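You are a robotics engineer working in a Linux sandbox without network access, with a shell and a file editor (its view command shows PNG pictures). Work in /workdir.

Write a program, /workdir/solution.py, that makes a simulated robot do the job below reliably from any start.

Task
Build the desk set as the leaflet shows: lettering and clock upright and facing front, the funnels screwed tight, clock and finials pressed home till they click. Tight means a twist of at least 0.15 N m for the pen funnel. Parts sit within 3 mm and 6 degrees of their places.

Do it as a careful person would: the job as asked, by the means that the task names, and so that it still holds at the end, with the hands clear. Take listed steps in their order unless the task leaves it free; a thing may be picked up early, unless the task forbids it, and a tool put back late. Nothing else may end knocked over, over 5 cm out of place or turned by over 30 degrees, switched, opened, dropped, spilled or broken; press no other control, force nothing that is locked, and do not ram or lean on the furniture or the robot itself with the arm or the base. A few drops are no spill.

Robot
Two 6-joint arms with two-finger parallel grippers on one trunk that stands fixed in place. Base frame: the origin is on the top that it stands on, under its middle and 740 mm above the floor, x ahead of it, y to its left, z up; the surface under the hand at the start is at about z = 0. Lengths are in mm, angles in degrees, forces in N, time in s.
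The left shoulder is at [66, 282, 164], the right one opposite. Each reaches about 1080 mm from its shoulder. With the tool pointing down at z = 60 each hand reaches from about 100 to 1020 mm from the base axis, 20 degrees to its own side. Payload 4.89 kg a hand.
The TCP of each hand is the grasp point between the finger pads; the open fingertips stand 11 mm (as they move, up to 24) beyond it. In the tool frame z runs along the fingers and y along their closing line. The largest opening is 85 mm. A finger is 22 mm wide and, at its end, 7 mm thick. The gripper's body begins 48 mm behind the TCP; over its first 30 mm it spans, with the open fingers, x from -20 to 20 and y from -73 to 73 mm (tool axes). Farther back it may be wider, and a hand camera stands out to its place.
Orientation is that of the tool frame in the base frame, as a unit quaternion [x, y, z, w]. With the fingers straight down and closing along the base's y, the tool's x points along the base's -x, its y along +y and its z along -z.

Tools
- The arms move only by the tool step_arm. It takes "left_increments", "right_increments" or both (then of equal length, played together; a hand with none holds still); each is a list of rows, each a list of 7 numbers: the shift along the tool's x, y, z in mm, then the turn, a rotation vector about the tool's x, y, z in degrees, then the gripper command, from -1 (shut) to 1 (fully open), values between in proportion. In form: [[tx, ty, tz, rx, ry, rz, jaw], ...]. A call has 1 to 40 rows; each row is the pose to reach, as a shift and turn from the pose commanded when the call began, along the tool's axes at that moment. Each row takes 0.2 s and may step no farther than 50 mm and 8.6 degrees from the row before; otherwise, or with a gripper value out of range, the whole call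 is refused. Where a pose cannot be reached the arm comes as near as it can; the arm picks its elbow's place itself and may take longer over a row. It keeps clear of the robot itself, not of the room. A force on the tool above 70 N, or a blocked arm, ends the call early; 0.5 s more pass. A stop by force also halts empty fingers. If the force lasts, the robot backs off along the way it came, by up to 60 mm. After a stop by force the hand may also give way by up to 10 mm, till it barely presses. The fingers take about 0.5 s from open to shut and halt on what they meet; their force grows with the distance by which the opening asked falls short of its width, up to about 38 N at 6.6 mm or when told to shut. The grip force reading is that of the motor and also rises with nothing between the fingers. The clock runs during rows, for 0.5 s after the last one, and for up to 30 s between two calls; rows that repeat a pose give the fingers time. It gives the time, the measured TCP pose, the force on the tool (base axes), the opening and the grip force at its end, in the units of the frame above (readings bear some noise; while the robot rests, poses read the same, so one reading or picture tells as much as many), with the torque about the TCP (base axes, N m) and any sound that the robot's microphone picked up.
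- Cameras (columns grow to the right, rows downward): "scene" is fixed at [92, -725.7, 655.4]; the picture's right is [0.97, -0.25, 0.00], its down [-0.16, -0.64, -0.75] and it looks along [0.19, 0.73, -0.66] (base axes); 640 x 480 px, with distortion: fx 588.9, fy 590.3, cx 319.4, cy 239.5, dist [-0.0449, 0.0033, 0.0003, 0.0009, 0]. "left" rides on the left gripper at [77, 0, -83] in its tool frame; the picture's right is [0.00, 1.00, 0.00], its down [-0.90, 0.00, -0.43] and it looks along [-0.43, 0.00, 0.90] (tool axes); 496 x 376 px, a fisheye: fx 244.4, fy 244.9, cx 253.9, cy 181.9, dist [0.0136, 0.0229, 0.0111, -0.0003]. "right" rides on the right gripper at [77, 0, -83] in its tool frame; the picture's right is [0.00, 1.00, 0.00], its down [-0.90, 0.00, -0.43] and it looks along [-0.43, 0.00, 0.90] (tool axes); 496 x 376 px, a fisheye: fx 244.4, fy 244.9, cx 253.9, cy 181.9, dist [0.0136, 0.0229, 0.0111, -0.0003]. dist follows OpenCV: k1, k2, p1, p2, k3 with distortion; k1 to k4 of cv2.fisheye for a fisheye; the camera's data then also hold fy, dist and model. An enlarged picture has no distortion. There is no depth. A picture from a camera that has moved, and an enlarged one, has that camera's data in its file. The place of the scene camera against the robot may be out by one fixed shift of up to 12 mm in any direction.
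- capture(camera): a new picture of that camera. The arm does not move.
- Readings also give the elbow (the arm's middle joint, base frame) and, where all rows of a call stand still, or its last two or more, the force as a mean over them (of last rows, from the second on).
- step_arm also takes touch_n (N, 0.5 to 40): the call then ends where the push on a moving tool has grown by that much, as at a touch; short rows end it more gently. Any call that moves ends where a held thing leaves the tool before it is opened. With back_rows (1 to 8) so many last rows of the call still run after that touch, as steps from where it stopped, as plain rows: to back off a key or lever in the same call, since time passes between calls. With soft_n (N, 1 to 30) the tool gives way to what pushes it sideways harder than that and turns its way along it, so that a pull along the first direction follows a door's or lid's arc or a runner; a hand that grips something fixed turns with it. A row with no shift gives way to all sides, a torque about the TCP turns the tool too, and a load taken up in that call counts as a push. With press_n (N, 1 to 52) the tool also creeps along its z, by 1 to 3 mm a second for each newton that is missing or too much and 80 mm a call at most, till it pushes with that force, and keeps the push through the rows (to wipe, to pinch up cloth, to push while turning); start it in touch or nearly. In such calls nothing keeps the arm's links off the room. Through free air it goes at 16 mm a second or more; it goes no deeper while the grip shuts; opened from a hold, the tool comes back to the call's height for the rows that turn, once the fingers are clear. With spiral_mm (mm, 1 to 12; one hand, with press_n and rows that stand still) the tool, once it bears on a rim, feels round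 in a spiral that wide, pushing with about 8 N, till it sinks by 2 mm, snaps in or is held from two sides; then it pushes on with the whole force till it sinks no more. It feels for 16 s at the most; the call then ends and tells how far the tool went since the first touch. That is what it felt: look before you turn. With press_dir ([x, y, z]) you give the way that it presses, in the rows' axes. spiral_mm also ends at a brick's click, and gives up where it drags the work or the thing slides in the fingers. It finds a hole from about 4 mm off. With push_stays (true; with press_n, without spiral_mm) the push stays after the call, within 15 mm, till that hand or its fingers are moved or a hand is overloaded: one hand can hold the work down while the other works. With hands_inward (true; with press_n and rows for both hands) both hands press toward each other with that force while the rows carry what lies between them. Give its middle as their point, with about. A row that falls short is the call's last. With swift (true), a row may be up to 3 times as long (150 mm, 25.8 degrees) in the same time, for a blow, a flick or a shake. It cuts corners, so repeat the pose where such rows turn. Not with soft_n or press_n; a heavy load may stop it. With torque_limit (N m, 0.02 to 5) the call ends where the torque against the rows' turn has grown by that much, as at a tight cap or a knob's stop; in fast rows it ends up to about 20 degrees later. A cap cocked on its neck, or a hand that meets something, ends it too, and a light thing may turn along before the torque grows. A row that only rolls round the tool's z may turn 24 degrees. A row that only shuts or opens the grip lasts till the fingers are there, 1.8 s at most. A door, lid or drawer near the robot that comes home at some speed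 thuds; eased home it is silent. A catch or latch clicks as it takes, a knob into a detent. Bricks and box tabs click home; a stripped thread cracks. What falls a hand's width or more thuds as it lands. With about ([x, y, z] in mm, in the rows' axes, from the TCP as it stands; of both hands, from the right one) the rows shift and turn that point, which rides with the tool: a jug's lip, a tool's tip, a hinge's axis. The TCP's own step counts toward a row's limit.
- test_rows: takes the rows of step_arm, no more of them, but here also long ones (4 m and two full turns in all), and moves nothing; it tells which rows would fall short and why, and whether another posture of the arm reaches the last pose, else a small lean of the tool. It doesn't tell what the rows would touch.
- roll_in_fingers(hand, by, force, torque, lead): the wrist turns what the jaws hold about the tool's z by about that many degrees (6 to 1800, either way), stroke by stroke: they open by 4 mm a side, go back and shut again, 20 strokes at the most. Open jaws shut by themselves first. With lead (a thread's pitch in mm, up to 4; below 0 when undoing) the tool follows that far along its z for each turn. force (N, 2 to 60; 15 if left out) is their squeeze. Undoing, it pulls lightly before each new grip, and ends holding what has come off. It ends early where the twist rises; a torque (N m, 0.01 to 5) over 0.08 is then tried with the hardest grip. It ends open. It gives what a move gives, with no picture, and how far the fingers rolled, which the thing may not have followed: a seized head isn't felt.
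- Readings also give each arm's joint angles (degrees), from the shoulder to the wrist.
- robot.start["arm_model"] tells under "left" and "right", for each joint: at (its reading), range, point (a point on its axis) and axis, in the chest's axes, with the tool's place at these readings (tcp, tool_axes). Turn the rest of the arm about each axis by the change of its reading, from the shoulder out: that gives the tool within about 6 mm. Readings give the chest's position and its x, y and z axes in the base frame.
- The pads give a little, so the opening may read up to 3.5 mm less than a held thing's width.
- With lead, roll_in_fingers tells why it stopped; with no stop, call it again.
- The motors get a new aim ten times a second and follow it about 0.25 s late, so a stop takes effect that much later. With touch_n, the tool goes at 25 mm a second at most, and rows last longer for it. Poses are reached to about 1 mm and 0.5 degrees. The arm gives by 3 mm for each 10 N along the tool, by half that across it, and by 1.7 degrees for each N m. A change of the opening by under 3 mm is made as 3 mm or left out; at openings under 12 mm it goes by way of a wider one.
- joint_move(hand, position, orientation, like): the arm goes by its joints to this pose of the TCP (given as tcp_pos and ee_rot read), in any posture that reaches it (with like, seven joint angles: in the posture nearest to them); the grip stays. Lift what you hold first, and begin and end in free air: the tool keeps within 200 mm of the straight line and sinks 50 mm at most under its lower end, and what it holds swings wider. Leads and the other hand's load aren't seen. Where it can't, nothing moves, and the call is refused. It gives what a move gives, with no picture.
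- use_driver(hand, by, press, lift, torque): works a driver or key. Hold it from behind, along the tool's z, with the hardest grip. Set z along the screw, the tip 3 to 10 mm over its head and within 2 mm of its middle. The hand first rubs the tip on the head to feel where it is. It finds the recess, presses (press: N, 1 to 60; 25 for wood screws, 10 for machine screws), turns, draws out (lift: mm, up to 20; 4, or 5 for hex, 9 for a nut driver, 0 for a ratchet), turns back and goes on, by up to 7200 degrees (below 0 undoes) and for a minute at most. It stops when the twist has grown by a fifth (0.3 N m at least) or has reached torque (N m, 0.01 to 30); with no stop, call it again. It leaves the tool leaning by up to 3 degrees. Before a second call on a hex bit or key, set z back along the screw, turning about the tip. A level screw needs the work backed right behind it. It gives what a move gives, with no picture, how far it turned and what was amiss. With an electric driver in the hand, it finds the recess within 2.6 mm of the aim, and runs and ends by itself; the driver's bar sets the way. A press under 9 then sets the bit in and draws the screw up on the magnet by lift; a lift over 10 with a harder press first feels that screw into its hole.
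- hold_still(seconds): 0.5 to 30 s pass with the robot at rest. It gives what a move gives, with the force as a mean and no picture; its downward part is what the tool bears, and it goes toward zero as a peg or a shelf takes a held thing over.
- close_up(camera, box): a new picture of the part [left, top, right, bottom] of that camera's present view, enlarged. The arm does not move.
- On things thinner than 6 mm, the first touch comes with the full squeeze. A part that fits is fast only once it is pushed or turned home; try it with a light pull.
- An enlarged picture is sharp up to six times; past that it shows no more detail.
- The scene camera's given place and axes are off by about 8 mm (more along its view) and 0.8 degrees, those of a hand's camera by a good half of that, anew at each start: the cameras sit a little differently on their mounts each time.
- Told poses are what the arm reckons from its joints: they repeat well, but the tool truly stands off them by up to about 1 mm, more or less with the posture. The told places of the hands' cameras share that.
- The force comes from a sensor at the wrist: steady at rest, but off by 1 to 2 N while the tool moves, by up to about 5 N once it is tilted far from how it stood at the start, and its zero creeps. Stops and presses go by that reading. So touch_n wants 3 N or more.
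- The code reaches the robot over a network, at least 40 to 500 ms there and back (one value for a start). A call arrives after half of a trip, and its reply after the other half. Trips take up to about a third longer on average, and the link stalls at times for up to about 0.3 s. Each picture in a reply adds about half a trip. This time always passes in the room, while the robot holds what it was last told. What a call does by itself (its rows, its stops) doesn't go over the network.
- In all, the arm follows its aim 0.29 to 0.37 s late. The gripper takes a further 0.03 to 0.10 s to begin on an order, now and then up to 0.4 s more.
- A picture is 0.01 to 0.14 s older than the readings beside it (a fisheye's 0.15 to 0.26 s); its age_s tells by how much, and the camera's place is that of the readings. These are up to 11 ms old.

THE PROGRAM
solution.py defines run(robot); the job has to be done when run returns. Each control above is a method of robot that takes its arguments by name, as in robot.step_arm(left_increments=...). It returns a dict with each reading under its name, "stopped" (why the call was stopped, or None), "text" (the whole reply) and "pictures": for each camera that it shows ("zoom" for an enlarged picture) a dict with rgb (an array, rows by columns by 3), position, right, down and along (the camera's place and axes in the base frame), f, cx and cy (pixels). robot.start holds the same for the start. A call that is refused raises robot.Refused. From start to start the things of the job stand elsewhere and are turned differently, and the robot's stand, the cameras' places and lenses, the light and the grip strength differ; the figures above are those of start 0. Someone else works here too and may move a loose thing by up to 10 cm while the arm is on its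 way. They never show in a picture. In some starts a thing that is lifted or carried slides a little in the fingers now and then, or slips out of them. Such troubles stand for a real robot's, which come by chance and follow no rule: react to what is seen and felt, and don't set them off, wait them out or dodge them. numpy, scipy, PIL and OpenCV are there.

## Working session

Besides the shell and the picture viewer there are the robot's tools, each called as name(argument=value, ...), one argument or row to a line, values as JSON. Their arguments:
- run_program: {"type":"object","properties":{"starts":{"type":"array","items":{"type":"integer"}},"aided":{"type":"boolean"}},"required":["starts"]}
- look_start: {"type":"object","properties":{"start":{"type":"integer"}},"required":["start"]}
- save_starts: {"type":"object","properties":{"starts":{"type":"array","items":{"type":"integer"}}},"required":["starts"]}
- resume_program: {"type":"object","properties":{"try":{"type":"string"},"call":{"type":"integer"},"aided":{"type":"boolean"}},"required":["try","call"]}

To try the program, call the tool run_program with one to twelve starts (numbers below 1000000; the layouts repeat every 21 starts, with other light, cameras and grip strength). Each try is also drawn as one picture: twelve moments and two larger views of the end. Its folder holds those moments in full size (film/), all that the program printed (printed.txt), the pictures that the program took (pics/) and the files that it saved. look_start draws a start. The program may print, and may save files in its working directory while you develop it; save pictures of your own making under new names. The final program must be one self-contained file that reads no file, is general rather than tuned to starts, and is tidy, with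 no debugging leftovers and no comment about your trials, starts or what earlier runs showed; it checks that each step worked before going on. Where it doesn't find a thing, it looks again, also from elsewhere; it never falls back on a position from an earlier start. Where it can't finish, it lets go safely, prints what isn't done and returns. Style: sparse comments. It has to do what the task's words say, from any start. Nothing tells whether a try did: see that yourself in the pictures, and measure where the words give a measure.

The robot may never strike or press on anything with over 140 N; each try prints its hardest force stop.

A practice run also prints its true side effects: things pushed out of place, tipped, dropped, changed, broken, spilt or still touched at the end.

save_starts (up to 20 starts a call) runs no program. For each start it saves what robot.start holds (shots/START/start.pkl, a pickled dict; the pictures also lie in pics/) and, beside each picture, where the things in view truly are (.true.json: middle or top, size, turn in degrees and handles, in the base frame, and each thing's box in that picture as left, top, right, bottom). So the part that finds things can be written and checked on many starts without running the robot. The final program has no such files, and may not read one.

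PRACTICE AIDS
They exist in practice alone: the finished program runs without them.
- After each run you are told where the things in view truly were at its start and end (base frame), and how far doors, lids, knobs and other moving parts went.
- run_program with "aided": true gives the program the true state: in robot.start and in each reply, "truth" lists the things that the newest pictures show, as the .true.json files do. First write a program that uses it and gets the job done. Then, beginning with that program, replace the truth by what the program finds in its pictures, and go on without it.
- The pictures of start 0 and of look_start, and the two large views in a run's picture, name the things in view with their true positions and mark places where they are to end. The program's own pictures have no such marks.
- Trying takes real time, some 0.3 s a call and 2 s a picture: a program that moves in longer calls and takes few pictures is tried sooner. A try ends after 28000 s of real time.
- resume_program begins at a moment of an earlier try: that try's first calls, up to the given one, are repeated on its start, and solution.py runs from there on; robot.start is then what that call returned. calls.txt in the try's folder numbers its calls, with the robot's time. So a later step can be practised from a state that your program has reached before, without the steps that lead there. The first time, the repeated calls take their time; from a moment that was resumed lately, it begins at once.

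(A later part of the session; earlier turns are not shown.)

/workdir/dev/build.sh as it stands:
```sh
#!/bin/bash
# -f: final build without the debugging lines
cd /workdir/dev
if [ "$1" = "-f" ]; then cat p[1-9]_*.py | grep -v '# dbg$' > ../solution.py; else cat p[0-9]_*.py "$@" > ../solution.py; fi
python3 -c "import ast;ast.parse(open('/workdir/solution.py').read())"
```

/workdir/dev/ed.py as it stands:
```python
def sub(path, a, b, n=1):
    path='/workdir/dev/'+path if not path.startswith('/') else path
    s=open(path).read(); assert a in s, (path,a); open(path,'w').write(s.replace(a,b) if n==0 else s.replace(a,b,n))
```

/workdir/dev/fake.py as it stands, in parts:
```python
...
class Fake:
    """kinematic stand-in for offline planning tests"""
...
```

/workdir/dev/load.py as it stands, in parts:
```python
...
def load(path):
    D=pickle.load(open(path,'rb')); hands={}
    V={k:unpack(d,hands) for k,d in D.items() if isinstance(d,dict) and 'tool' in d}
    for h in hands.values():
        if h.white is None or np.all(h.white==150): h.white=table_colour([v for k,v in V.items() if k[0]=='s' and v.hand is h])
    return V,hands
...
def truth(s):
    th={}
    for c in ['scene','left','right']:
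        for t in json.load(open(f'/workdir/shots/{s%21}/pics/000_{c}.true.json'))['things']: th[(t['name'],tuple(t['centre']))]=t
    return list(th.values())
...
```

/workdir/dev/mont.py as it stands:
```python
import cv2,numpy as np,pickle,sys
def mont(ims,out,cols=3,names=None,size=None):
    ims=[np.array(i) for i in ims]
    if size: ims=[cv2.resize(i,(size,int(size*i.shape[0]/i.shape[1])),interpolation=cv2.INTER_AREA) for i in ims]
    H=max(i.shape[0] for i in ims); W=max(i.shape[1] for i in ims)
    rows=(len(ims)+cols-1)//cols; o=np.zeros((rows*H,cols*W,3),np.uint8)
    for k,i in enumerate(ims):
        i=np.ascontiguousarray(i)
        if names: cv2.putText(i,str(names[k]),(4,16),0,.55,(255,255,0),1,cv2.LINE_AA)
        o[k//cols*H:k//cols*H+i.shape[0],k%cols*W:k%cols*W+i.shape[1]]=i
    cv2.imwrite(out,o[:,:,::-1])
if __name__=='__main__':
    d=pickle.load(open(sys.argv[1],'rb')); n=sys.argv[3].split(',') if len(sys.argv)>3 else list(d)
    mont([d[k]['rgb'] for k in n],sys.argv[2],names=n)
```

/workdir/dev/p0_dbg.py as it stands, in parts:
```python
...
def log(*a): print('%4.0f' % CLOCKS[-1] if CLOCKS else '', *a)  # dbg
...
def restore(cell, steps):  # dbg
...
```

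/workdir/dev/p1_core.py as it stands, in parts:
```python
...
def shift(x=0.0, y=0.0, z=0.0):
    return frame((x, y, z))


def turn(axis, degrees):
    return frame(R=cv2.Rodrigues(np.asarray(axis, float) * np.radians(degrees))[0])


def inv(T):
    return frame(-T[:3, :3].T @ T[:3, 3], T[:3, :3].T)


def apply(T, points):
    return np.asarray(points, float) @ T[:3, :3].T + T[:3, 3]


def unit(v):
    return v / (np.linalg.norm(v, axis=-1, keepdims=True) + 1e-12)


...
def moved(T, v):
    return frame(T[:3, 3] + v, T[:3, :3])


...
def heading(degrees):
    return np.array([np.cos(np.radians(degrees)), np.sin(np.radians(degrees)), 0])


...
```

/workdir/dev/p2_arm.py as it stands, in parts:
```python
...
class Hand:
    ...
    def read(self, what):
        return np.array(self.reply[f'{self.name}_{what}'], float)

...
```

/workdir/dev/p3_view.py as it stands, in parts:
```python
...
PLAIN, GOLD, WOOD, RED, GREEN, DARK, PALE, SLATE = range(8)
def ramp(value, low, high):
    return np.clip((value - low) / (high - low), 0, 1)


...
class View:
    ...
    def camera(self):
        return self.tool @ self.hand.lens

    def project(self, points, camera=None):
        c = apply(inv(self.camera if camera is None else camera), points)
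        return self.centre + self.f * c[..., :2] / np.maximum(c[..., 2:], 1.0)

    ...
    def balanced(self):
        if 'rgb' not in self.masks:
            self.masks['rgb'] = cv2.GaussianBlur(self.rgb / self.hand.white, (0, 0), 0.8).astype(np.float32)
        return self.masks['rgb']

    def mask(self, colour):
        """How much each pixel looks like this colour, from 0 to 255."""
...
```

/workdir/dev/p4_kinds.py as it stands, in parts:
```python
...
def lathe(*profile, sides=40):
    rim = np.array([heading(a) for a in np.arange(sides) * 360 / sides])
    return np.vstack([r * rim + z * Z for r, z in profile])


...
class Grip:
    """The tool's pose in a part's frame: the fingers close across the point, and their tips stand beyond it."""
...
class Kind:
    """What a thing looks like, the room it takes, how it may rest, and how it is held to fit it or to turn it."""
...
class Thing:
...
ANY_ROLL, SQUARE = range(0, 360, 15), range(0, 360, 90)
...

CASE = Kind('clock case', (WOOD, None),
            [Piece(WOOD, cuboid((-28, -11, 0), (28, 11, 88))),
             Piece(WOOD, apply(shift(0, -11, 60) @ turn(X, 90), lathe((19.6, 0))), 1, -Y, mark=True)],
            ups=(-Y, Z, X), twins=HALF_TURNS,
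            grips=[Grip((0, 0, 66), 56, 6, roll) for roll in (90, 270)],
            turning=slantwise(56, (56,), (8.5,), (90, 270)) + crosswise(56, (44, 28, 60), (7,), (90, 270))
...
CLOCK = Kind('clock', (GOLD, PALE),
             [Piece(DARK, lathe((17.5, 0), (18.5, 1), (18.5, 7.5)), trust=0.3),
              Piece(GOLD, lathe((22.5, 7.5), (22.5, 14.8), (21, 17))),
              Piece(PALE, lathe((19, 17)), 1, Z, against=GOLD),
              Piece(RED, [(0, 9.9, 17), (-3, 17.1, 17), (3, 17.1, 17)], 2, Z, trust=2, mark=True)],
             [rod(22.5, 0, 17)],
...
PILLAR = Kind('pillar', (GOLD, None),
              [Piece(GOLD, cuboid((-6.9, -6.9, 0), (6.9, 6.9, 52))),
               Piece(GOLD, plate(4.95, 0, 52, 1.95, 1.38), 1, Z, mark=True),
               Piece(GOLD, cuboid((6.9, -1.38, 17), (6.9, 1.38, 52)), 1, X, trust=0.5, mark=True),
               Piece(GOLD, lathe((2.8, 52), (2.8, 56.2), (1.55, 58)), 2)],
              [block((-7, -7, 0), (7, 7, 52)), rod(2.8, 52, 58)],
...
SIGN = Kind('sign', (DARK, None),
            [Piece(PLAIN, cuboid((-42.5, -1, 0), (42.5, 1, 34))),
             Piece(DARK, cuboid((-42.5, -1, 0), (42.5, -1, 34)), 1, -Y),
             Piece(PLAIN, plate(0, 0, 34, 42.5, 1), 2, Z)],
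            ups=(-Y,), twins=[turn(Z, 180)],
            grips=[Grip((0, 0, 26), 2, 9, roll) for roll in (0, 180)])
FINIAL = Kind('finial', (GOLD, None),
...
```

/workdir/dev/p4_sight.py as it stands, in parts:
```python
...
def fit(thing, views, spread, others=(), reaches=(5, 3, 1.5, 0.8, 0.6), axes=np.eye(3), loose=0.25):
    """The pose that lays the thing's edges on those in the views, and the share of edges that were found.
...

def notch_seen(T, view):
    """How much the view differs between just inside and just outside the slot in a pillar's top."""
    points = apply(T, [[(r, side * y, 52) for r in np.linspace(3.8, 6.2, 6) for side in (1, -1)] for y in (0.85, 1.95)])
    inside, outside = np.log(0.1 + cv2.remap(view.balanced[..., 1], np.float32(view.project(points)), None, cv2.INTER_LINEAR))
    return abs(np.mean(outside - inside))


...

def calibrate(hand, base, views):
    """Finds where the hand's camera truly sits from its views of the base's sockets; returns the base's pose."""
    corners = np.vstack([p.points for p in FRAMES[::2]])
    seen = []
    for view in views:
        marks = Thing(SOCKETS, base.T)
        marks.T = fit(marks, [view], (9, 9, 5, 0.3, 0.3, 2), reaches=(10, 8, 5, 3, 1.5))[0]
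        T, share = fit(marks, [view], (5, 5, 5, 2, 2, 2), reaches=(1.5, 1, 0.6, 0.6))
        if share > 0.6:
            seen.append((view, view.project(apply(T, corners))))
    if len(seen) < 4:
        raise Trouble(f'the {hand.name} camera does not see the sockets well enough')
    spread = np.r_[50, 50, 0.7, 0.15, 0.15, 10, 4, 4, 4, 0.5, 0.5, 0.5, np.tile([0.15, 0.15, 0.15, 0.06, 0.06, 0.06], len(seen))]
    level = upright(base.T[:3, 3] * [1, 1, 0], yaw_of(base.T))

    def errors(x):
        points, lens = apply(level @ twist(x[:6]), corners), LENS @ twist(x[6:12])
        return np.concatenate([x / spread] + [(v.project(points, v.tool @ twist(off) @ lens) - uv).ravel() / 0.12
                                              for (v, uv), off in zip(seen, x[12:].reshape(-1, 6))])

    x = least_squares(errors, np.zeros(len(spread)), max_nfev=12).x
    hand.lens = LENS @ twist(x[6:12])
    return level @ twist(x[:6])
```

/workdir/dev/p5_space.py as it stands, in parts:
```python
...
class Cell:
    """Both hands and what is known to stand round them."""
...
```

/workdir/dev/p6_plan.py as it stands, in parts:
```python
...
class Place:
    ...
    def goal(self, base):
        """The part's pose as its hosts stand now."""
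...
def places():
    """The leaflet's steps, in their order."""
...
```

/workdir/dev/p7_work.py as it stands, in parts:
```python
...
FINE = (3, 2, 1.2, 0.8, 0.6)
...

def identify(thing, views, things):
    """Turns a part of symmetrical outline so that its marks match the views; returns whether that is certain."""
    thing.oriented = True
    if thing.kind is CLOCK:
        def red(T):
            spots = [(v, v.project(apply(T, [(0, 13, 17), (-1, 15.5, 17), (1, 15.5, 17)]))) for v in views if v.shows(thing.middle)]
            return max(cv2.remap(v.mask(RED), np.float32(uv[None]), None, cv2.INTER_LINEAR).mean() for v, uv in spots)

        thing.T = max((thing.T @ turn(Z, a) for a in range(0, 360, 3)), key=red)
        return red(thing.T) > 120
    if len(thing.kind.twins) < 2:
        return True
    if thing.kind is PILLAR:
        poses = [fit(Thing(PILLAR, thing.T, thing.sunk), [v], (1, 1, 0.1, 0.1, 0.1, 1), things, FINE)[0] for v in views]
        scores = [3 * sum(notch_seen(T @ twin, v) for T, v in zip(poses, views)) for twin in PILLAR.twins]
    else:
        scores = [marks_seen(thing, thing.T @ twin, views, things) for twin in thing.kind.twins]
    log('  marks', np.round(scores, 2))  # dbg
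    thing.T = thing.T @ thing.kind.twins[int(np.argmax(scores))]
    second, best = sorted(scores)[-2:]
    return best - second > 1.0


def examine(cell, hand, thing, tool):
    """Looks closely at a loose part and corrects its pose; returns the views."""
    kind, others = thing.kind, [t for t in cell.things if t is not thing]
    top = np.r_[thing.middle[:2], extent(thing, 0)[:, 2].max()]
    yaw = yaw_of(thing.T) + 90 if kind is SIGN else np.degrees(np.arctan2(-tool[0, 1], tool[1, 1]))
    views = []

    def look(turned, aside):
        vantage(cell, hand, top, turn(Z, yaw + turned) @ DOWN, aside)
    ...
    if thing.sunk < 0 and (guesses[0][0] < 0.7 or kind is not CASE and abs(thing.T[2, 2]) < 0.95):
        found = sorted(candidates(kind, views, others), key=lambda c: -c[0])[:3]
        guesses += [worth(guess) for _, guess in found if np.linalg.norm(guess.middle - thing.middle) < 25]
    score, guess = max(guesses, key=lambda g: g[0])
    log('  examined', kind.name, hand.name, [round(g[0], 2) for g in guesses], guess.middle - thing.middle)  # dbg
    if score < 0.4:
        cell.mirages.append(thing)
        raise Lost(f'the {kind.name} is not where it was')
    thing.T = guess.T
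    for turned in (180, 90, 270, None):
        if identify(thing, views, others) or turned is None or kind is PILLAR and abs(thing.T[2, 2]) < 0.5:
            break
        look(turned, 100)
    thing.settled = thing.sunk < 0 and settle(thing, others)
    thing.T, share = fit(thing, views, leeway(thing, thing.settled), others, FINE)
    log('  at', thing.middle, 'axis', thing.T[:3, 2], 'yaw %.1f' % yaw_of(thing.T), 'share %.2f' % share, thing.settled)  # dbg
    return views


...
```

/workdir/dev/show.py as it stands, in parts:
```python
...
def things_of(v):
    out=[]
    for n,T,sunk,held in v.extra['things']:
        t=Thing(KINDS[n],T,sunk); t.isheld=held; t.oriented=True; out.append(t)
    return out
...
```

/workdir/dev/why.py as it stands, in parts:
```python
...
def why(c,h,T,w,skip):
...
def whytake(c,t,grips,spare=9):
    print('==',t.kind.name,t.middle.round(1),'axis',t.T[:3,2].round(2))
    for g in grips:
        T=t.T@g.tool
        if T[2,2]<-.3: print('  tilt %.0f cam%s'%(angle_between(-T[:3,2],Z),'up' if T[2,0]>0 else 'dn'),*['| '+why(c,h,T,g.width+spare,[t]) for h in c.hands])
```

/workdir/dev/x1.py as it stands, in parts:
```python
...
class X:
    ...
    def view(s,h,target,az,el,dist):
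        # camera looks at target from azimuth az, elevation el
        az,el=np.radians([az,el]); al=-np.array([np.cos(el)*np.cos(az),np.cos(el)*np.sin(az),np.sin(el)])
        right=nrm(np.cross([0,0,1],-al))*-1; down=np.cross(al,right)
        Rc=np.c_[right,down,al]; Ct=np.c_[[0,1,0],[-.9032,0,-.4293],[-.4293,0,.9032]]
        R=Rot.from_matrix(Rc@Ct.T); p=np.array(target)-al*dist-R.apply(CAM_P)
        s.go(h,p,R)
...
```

View /workdir/runs/026_start0/film.png

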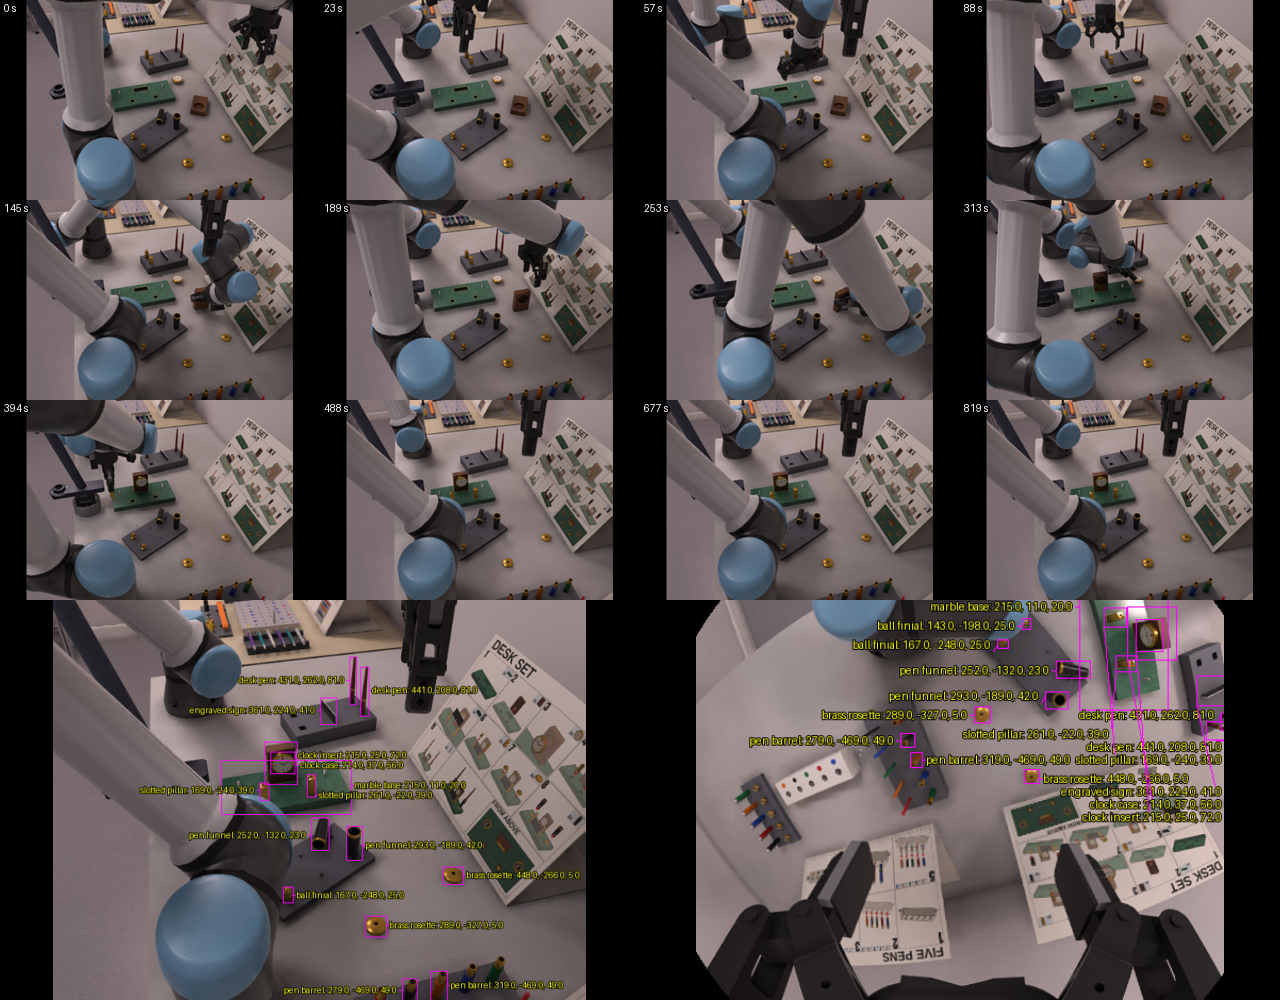

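```bash
cd /workdir && cat dev/why.py; cat dev/tplan.py; cat dev/show.py; cat dev/fake.py | head -60; cat py
```

```text
from tplan2 import *
def why(c,h,T,w,skip):
    q=h.arm.joints(T)
    if np.isnan(q[0]):
        keep=S.JOINT_RANGE.copy(); S.JOINT_RANGE[:]=[[-999,999]]*6; q=h.arm.joints(T); S.JOINT_RANGE[:]=keep
        return 'range '+' '.join(f'q{i+1}={q[i]:.0f}' for i in range(6) if not keep[i,0]<=q[i]<=keep[i,1])
    L=h.arm.links(q); G={'fing':(carried(T,finger_beads(w)),.4),'palm':(carried(T,PALM),6),'link':(L[15:],6)}
    o=[(block_gap(b,s)-m,g+'/'+n) for n,b in [('table',[TABLE])]+[(t.kind.name[:6],t.blocks()) for t in c.things if t not in skip] for g,(s,m) in G.items()]
    grip=np.vstack([G['palm'][0],G['fing'][0][G['fing'][0][:,3]>5]])
    o+=[(block_gap(TRUNK,grip)-TRUNK_GAP,'grip/trunk'),(block_gap(TRUNK,L[6:])-TRUNK_GAP,'link/trunk'),(gap_between(np.vstack([grip,L[WRIST]]),L[UPPER])-BODY_GAP,'/upper'),(gap_between(grip,L[FORE])-BODY_GAP,'/fore')]
    o+=[(max(gap_between(np.vstack([grip,L[6:]]),x) for x in c.space(h).others)-ARM_GAP,'/otherarm')]
    return ' '.join(f'{n}{g:.1f}' for g,n in sorted(o)[:2] if g<0) or 'ok'
def whytake(c,t,grips,spare=9):
    print('==',t.kind.name,t.middle.round(1),'axis',t.T[:3,2].round(2))
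    for g in grips:
        T=t.T@g.tool
        if T[2,2]<-.3: print('  tilt %.0f cam%s'%(angle_between(-T[:3,2],Z),'up' if T[2,0]>0 else 'dn'),*['| '+why(c,h,T,g.width+spare,[t]) for h in c.hands])
from tfind import *
from fake import Fake
def world(n):
    c=Cell(Fake(n,S)); c.fixed=[]; tr=truth(n)
    for x in tr:
        k=NAMES.get(x['name']); p=np.array(x['centre'],float); yaw=x['yaw']
        if k in (None,RACK,BOARD): continue
        if k is CASE: T=upright(p*[1,1,0],yaw)@turn(Z,0)@k.rests[0]
        elif k is LEAFLET: T=upright(p*[1,1,0],yaw)
        elif x['tilt']>20: T=frame(p)@turn(Z,yaw+180)@turn(Y,-x['tilt'])@frame(-k.middle)
        else: T=upright(p,yaw)@frame(-k.middle)
        t=Thing(k,T,RACK_TOP if k in(PEN,PILLAR,SIGN) else -50); c.things.append(t)
        if k is BASE: c.base=t; t.T[2,3]=0
        if k is SIGN: c.things.append(Thing(RACK,upright(p*[1,1,0],yaw)))
    up=[x for x in tr if x['name'] in('ball finial','pen funnel') and x['tilt']==0]
    if up:
        x=up[0]; cands=[upright(np.array(x['centre'])*[1,1,0],x['yaw'])@shift(s*28,70 if x['name']=='ball finial' else -70) for s in(1,-1)]
        oth=np.mean([y['centre'] for y in tr if y['name'] in('ball finial','pen funnel')],0)
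        c.things.append(Thing(BOARD,min(cands,key=lambda T:np.linalg.norm(T[:2,3]-oth[:2]))))
    if not any(t.kind is LEAFLET for t in c.things): c.things.append(Thing(LEAFLET,upright((590,-80,0),-90)))
    b=[x for x in tr if x['name']=='barrel']
    if b: c.things.append(Thing(NEXT_DOOR,shift(310,b[0]['centre'][1]-10)@np.diag([1,-1,1,1])))
    return c
if __name__=='__main__':
  for n in map(int,sys.argv[1:]) if sys.argv[1:] else range(20):
    c=world(n); o=[]; t0=time.time()
    for pl in places():
        loose=[t for t in c.things if t.kind is pl.kind and t.seat is not c.base]
        if not loose:
            o.append(pl.kind.name+' absent'); pl.thing=Thing(pl.kind,c.base.T@pl.pose,seat=c.base); c.things.append(pl.thing); continue
        t=loose[0]; s=pl.kind.name[-4:]+':'
        for k in range(4):
            cost,m=plan(c,t,pl)
            if not m: s+='FAIL'; break
            s+=m.hand.name[0].upper()+'%d'%round(angle_between(-m.grip.tool[:3,2],Z))+('n' if m.spare<16 else '')
            if m.rest is None and pl.kind is FUNNEL:
                sp=c.space(m.hand,[t]); Ts=np.array([pl.goal(c.base)@turn(Z,a)@m.grip.tool for a in range(0,360,10)]); q=sp.arm.joints(Ts); ok=~np.isnan(q[:,0])
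                room,own=sp.gaps(q[ok],Ts[ok],34,None); s+='[%d %.0f %.0f %d]'%(ok.sum(),room.min(),own.min(),(own<-10).sum())
            if m.rest is None: break
            t.T=m.rest; t.sunk=-50; s+='>'
        t.T=pl.goal(c.base); t.seat=c.base; pl.thing=t; o.append(s)
    print(n,'%.0fs'%(time.time()-t0),' '.join(o),flush=True)
from load import *
KINDS={k.name:k for k in vars(S).values() if isinstance(k,Kind)}
def things_of(v):
    out=[]
    for n,T,sunk,held in v.extra['things']:
        t=Thing(KINDS[n],T,sunk); t.isheld=held; t.oriented=True; out.append(t)
    return out
def pic(v,lines=True):
    im=np.ascontiguousarray(np.uint8(np.clip(v.balanced*170,0,255)))
    if lines:
        ts=[t for t in things_of(v) if t.kind not in (RACK,BOARD,NEXT_DOOR,LEAFLET) and v.shows(t.middle,-100)]
        for t in ts:
            for piece,P,at,n,_ in outline(v,v.camera,t.T,t,(np.zeros(im.shape[:2],np.uint8),)*2):
                for a in at[::2]: cv2.circle(im,np.int32(a*8).tolist(),5,(0,255,255),-1,cv2.LINE_AA,3)
    return im
if __name__=='__main__':
    V,H=load(sys.argv[1] if sys.argv[1].endswith('pkl') else glob.glob(f'/workdir/runs/{sys.argv[1]}*')[0]+'/x.pkl')
    if len(sys.argv)<3: print(list(V)); sys.exit()
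    ks=list(V); sel=[]
    for a in sys.argv[2].split(','):
        if '-' in a: x,y=a.split('-'); sel+=ks[int(x):int(y)+1]
        else: sel.append(ks[int(a)])
    lines=not(len(sys.argv)>3 and sys.argv[3]=='raw')
    mont([pic(V[k],lines) for k in sel],'/tmp/o.png',cols=min(len(sel),3 if len(sel)<10 else 4),names=sel)
import pickle,numpy as np
from scipy.spatial.transform import Rotation
class Fake:
    """kinematic stand-in for offline planning tests"""
    class Refused(Exception): pass
    def __init__(s,n,S):
        s.start=pickle.load(open(f'/workdir/shots/{n}/start.pkl','rb')); s.S=S; s.r=dict(s.start); s.calls=0; s.rows=0
        s.arms={k:S.Arm(s.start['arm_model'][k]['point'][0]) for k in('left','right')}
    def step_arm(s,**kw):
        S=s.S; r=dict(s.r); s.calls+=1
        for k in('left','right'):
            rows=kw.get(k+'_increments')
            if not rows: continue
            assert len(rows)<=40; s.rows+=len(rows)
            T=S.frame(r[k+'_tcp_pos'],Rotation.from_quat(r[k+'_ee_rot']).as_matrix()); A=T
            for row in rows:
                B=T@S.twist(np.array(row[:6])); v=S.untwist(S.inv(A)@B)
                assert np.linalg.norm(v[:3])<=50 and np.linalg.norm(v[3:])<=8.6,v
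                A=B; q=s.arms[k].joints(B); assert q is not None
            r[k+'_tcp_pos']=list(B[:3,3]); r[k+'_ee_rot']=list(Rotation.from_matrix(B[:3,:3]).as_quat())
            r[k+'_joint angles']=list(np.insert(q,2,0)); r[k+'_gripper_width']=42.5*(row[6]+1)
        s.r=r; return r
#!/bin/bash
cd /workdir; PYTHONPATH=/workdir/dev:$PYTHONPATH exec python3 "$@"
```

```bash
cd /workdir && cat dev/load.py dev/resume.sh; cat > dev/ck.py <<'E'
from why import *
import pickle,glob
def cell_at(run,call):
    d=pickle.load(open(glob.glob(f'/workdir/runs/{run}*')[0]+'/x.pkl','rb'))
    k=[k for k in d if k.startswith(f'ckpt {call} ')][0]
    S.RESUME=d[k]
    from fake import Fake
    c=Cell(Fake(0,S)); steps=places(); S.restore(c,steps); S.RESUME=None
    return c,steps
E
cat > /tmp/a.py <<'E'
from ck import *
c,steps=cell_at('026',219)
t=[t for t in c.things if t.kind is SIGN][0]; pl=steps[4]
whytake(c,t,SIGN.grips)
for g in SIGN.grips:
  for h in c.hands:
    for dz in (0,30,66): print(h.name,dz,why(c,h,moved(pl.goal(c.base)@g.tool,dz*Z),11,[t]))
E
./py /tmp/a.py; ./py dev/show.py 026
```

```text
import sys,pickle,types,glob,time,json; sys.path[:0]=['/workdir','/workdir/dev']
import numpy as np
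import solution as S
from solution import *
from mont import mont
np.set_printoptions(precision=2,suppress=True,linewidth=200)
def unpack(d,hands):
    if 'png' in d: d['rgb']=cv2.imdecode(d.pop('png'),1)
    v=View.__new__(View); v.__dict__.update({k:d[k] for k in('rgb','f','centre','tool','width')}); v.masks={}; v.extra=d
    if d['name'] not in hands: hands[d['name']]=types.SimpleNamespace(name=d['name'],lens=d['lens'].copy(),white=d.get('white'))
    v.hand=hands[d['name']]; return v
def load(path):
    D=pickle.load(open(path,'rb')); hands={}
    V={k:unpack(d,hands) for k,d in D.items() if isinstance(d,dict) and 'tool' in d}
    for h in hands.values():
        if h.white is None or np.all(h.white==150): h.white=table_colour([v for k,v in V.items() if k[0]=='s' and v.hand is h])
    return V,hands
PAL=np.array([[200,200,200],[255,200,0],[150,80,30],[255,0,0],[0,160,0],[0,0,0],[255,255,255],[80,80,255]],np.uint8)
def labels(v):
    m=np.array([np.full(v.rgb.shape[:2],127)]+[v.mask(c) for c in range(1,8)]); return PAL[m.argmax(0)]
RUNS={3:'012_start3',13:'012_start13',8:'013_start8',5:'013_start5',12:'013_start12',7:'013_start7',17:'014_start17',16:'014_start16'}
def truth(s):
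    th={}
    for c in ['scene','left','right']:
        for t in json.load(open(f'/workdir/shots/{s%21}/pics/000_{c}.true.json'))['things']: th[(t['name'],tuple(t['centre']))]=t
    return list(th.values())
def overlay(v,things,im=None,edges=False,others=()):
    im=np.ascontiguousarray(np.uint8(np.clip(v.balanced*170,0,255))) if im is None else im
    for t in things:
        for piece,P,at,n,_ in outline(v,v.camera,t.pose_in(v),t,backdrop(v,t,others)):
            for a in at: cv2.circle(im,np.int32(a*8).tolist(),7,(0,255,255),-1,cv2.LINE_AA,3)
    return im
#!/bin/bash
# resume.sh RUN CALL [experiment file]: builds solution.py with that checkpoint's state
cd /workdir; dev/build.sh $3 $4
python3 - "$1" "$2" <<'PY'
import sys,pickle,glob,base64,zlib
D=pickle.load(open(glob.glob(f'/workdir/runs/{sys.argv[1]}*')[0]+'/x.pkl','rb'))
k=[k for k in D if k.startswith(f'ckpt {sys.argv[2]} ')][-1]
open('/workdir/solution.py','a').write(f"\nimport zlib  # dbg\nRESUME = pickle.loads(zlib.decompress(base64.b64decode({base64.b64encode(zlib.compress(pickle.dumps(D[k])))!r})))  # dbg\n")
print(k)
PY
== sign [361.5 224.8  41. ] axis [0. 0. 1.]
  tilt 0 camdn | ok | ok
  tilt 0 camdn | ok | ok
left 0 fing/clock-1.1
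left 30 ok
left 66 ok
right 0 fing/clock-1.1
right 30 ok
right 66 ok
left 0 fing/clock-1.1
left 30 ok
left 66 ok
right 0 fing/clock-1.1
right 30 ok
right 66 ok
['000 clock case', '001 clock case', '002 clock case pre', '003 clock case lay', '004 clock case', '005 clock case', '006 clock case', '007 clock case', '008 clock case', '009 clock case pre', '010 clock case lay', '011 clock case', '012 clock case', '013 clock case pre', '014 clock case lay', '015 clock case', '016 clock case', '017 clock case pre', '018 clock case seat', '019 clock case near', '020 clock case done', '021 clock', '022 clock', '023 clock pre', '024 clock seat', '025 clock near', '026 clock done', '027 pillar', '028 pillar', '029 pillar pre', '030 pillar seat', '031 pillar near', '032 pillar done', '033 pillar', '034 pillar', '035 pillar pre', '036 pillar seat', '037 pillar near', '038 pillar done', '039 sign', '040 sign', '041 sign', '042 sign', '043 sign', '044 sign', '045 sign', '046 sign', '047 sign', '048 sign', '049 sign', '050 sign', '051 sign', '052 sign', '053 sign', '054 sign', '055 sign', '056 sign']
```

```bash
cd /workdir && ./py dev/show.py 026 0,3-8,15,16 raw
```

```text
(no output)
```

View /tmp/o.png

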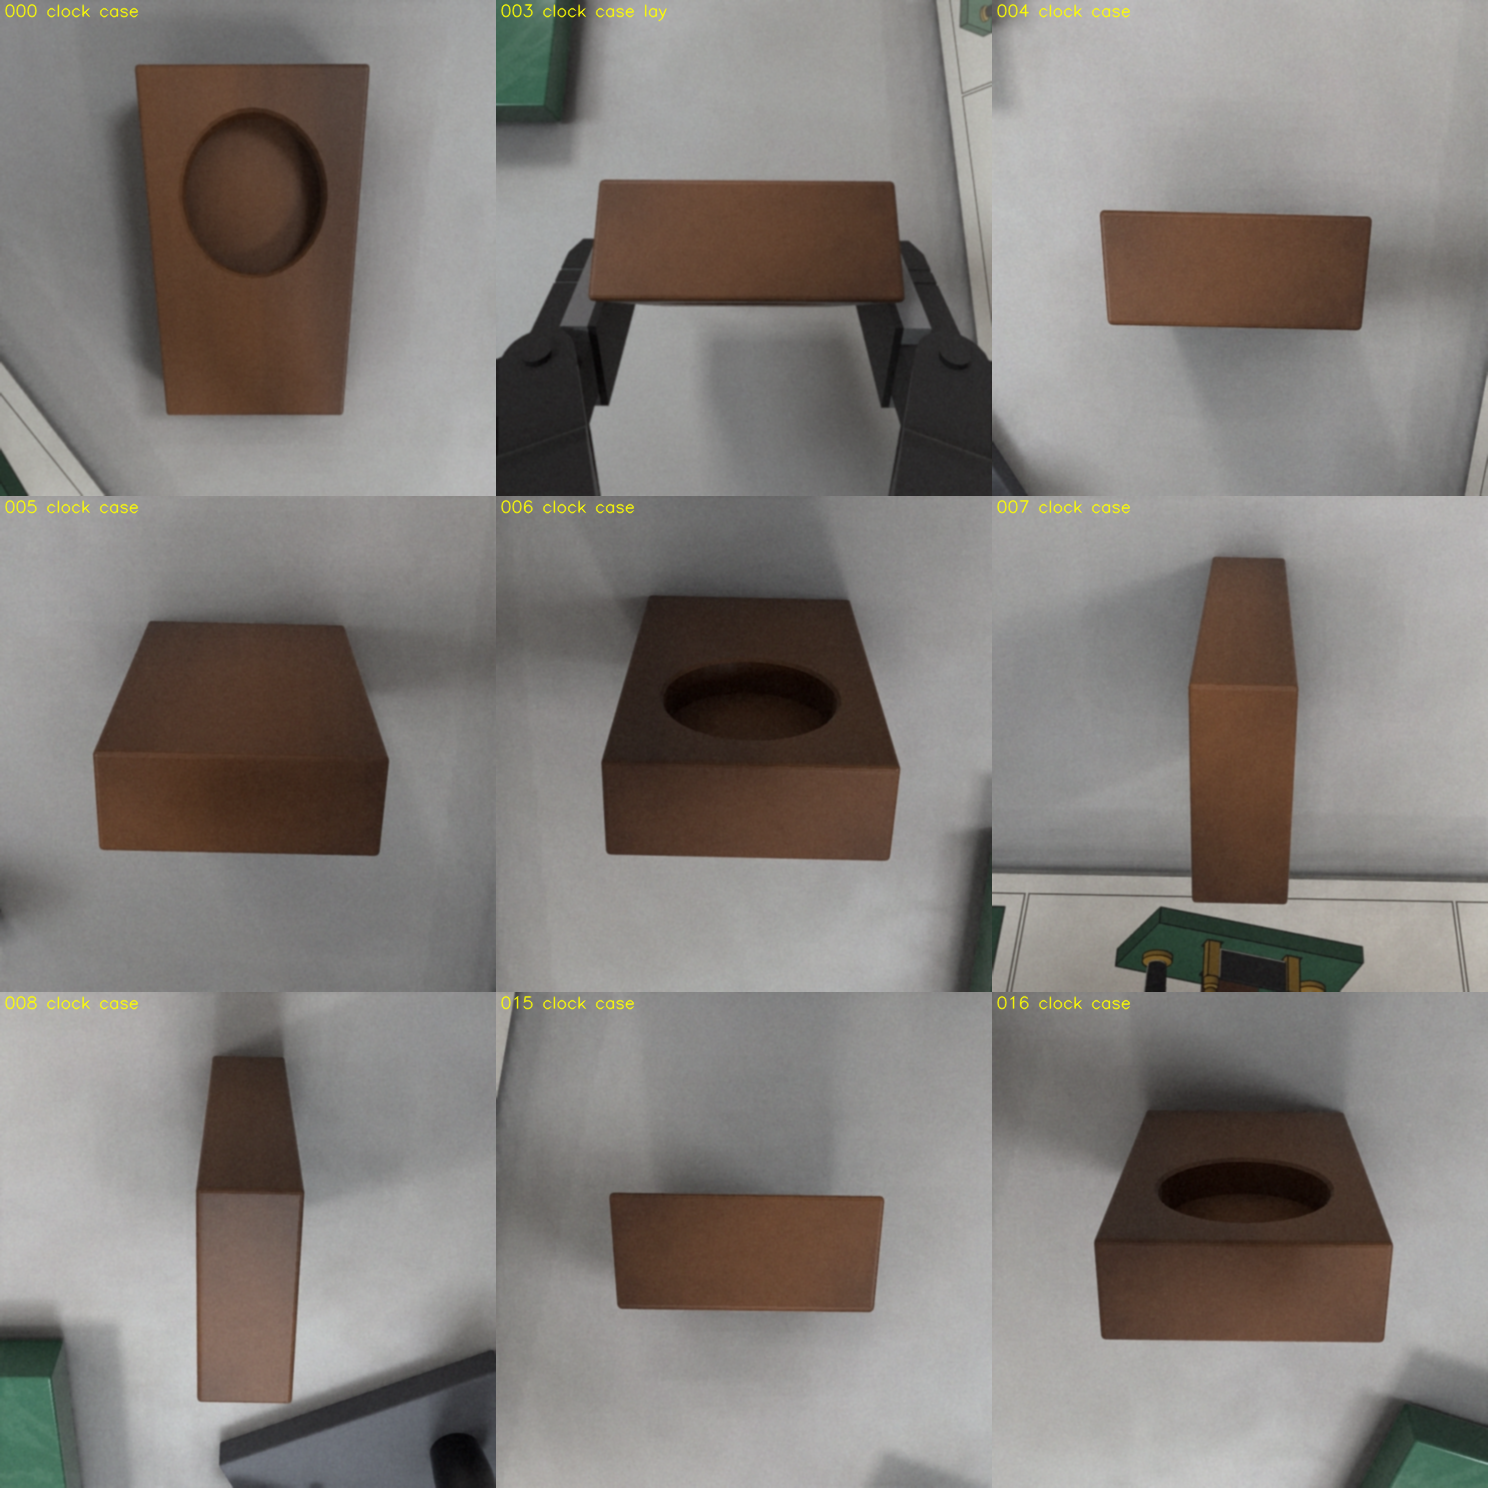

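```bash
cd /workdir && ./py dev/show.py 026 39,40,43-45,27 raw; ./py - <<'E'
from load import *
for n in range(20):
    tr=truth(n); print(n,[(x['name'][-4:],x['yaw'],x['tilt']) for x in tr if 'sign' in x['name'] or 'rack' in x['name']], [ (x['centre'],x['tilt']) for x in tr if 'funnel' in x['name'] and x['tilt']>1])
E
```

```text
0 [('sign', -81.0, 0), ('rack', -81.0, 0)] [([252.0, -132.0, 23.0], 88)]
1 [('sign', -100.0, 0)] [([358.0, -261.0, 23.0], 88)]
2 [('sign', -101.0, 0)] []
3 [('sign', -98.0, 0)] []
4 [('sign', -80.0, 0)] [([361.0, -234.0, 23.0], 88)]
5 [('sign', -85.0, 0)] []
6 [('sign', -73.0, 0), ('rack', -73.0, 0)] []
7 [('sign', -68.0, 0)] []
8 [('sign', -70.0, 0)] []
9 [('sign', -76.0, 0)] [([318.0, -260.0, 23.0], 88)]
10 [('sign', -74.0, 0)] []
11 [('sign', -92.0, 0)] [([447.0, -248.0, 23.0], 88)]
12 [('sign', -107.0, 0), ('rack', -107.0, 0)] [([335.0, -236.0, 23.0], 88)]
13 [('sign', -82.0, 0), ('rack', -82.0, 0)] [([418.0, -213.0, 19.0], 71), ([390.0, -256.0, 23.0], 88)]
14 [('sign', -79.0, 0)] [([419.0, -349.0, 23.0], 88)]
15 [('sign', -90.0, 0)] [([359.0, -191.0, 23.0], 88)]
16 [('sign', -52.0, 0)] [([424.0, -60.0, 23.0], 88)]
17 [('sign', -105.0, 0)] []
18 [('sign', -103.0, 0), ('rack', -103.0, 0)] []
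19 [('sign', -128.0, 0)] []
```

View /tmp/o.png

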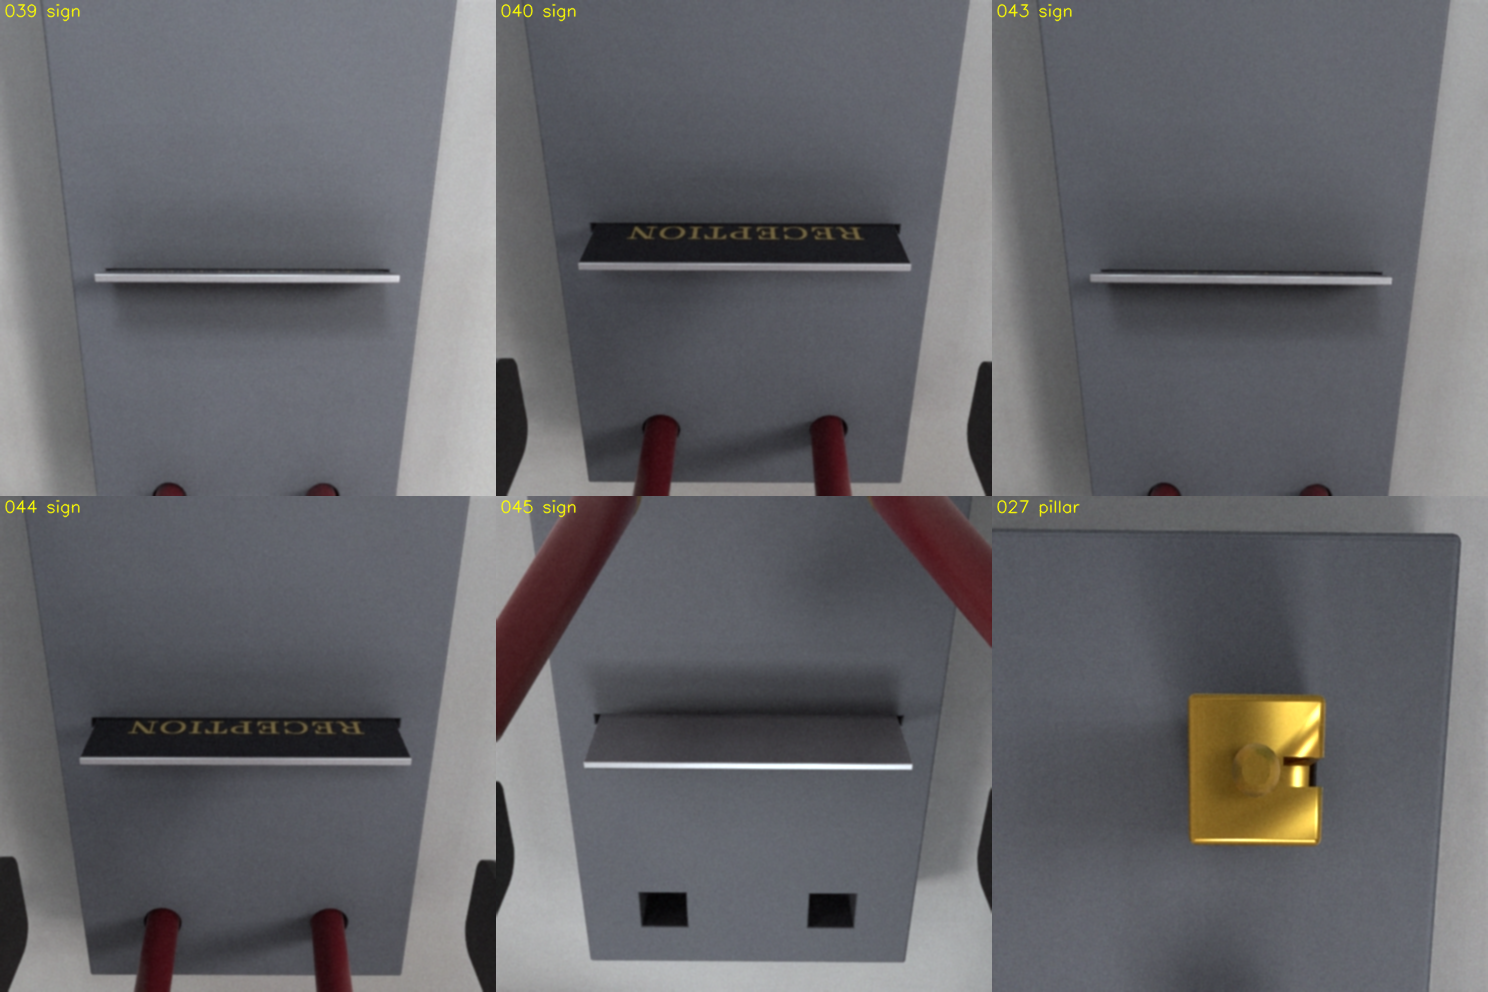

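```bash
cd /workdir && cat dev/ed.py && python3 - <<'E'
import sys; sys.path.insert(0,'dev')
from ed import sub
s=open('dev/p4_sight.py').read()
a=s.index('def notch_seen'); b=s.index('def calibrate(')
s=s[:a]+'''def sampled(layer, view, T, points):
    """A layer of the view at rows of points on a part."""
    return cv2.remap(layer, np.float32(view.project(apply(T, points))), None, cv2.INTER_LINEAR)


def mark_seen(kind, T, view):
    """How much the view speaks for (above zero) or against the part's mark being where this pose puts it."""
    light = np.log(0.1 + view.balanced[..., 1])
    if kind is PILLAR:
        inside, outside = sampled(light, view, T, [[(r, side * y, 52) for r in np.linspace(3.8, 6.2, 6) for side in (1, -1)]
                                                   for y in (0.85, 1.95)])
        return 3 * abs(np.mean(outside - inside))
    facing = ramp(-unit(apply(inv(T), view.camera[:3, 3]) - kind.middle)[1], 0.15, 0.35)
    if kind is CASE:
        spokes = [[r * heading(a) for r in np.linspace(16, 23, 15)] for a in ANY_ROLL]
        seen = np.median(np.ptp(sampled(light, view, T @ RECESS, spokes), axis=1)) / 0.09
    else:
        letters = [[(x, -1, z) for x in np.linspace(-30, 30, 90)] for z in np.linspace(14, 22, 8)]
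        seen = sampled(view.mask(GOLD), view, T, letters).mean() / 20
    return 1.5 * facing * min(seen - 1, 1)


'''+s[b:]
open('dev/p4_sight.py','w').write(s)
sub('dev/p4_kinds.py',"CASE = Kind('clock case'","RECESS = shift(0, -11, 60) @ turn(X, 90)\nCASE = Kind('clock case'")
sub('dev/p4_kinds.py',"apply(shift(0, -11, 60) @ turn(X, 90), lathe((19.6, 0)))","apply(RECESS, lathe((19.6, 0)))")
sub('dev/p4_kinds.py',"Grip((0, 0, 26), 2, 9, roll)","Grip((0, 0, 28), 2, 6, roll)")
s=open('dev/p7_work.py').read()
a=s.index('def identify'); b=s.index('def examine(')
s=s[:a]+'''def identify(thing, views, things):
    """Turns a part of symmetrical outline so that its marks match the views; returns whether that is certain."""
    kind = thing.kind
    if kind is CLOCK:
        def red(T):
            return max(sampled(v.mask(RED), v, T, [[(0, 13, 17), (-1, 15.5, 17), (1, 15.5, 17)]]).mean() for v in views)

        thing.T = max((thing.T @ turn(Z, a) for a in range(0, 360, 3)), key=red)
        return red(thing.T) > 120
    if len(kind.twins) < 2:
        return True
    poses = [fit(Thing(kind, thing.T, thing.sunk), [v], (1, 1, 0.1, 0.1, 0.1, 1), things, FINE)[0] for v in views]
    scores = [sum(mark_seen(kind, T @ twin, v) for T, v in zip(poses, views)) for twin in kind.twins]
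    scores[0] += 1.2 * thing.oriented
    log('  marks', np.round(scores, 2))  # dbg
    thing.T = thing.T @ kind.twins[int(np.argmax(scores))]
    second, best = sorted(scores)[-2:]
    return best - second > 1.0


'''+s[b:]
open('dev/p7_work.py','w').write(s)
sub('dev/p7_work.py','''    thing.T = guess.T
    for turned in (180, 90, 270, None):
        if identify(thing, views, others) or turned is None or kind is PILLAR and abs(thing.T[2, 2]) < 0.5:
            break
''','''    thing.T, thing.oriented = guess.T, thing.oriented and guess is guesses[0][1]
    for turned in (180, 90, 270, None):
        thing.oriented = identify(thing, views, others)
        if thing.oriented or turned is None or kind in (PILLAR, CASE) and abs(thing.T[2, 2]) < 0.5:
            break
''')
E
dev/build.sh; cat > /tmp/a.py <<'E'
from show import *
for p in sorted(glob.glob('/workdir/runs/0[12]*/x.pkl')):
    try: V,H=load(p)
    except Exception as e: continue
    for k,v in V.items():
        if 'things' not in v.extra or k.split(' ',1)[-1] not in ('clock case','sign'): continue
        t=things_of(v)[0]; t.oriented=False
        T=fit(t,[v],(3,3,1,1,1,4),(),(7,5)+FINE)[0]
        print(p[14:25],k,np.round([mark_seen(t.kind,T@w,v) for w in t.kind.twins],2))
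E
./py /tmp/a.py
```

```text
def sub(path, a, b, n=1):
    path='/workdir/dev/'+path if not path.startswith('/') else path
    s=open(path).read(); assert a in s, (path,a); open(path,'w').write(s.replace(a,b) if n==0 else s.replace(a,b,n))Traceback (most recent call last):
  File "<stdin>", line 29, in <module>
  File "/workdir/dev/ed.py", line 3, in sub
    s=open(path).read(); assert a in s, (path,a); open(path,'w').write(s.replace(a,b) if n==0 else s.replace(a,b,n))
      ~~~~^^^^^^
FileNotFoundError: [Errno 2] No such file or directory: '/workdir/dev/dev/p4_kinds.py'
Traceback (most recent call last):
  File "/tmp/a.py", line 9, in <module>
    print(p[14:25],k,np.round([mark_seen(t.kind,T@w,v) for w in t.kind.twins],2))
                               ~~~~~~~~~^^^^^^^^^^^^^^
  File "/workdir/solution.py", line 857, in mark_seen
    seen = np.median(np.ptp(sampled(light, view, T @ RECESS, spokes), axis=1)) / 0.09
                                                     ^^^^^^
NameError: name 'RECESS' is not defined
```

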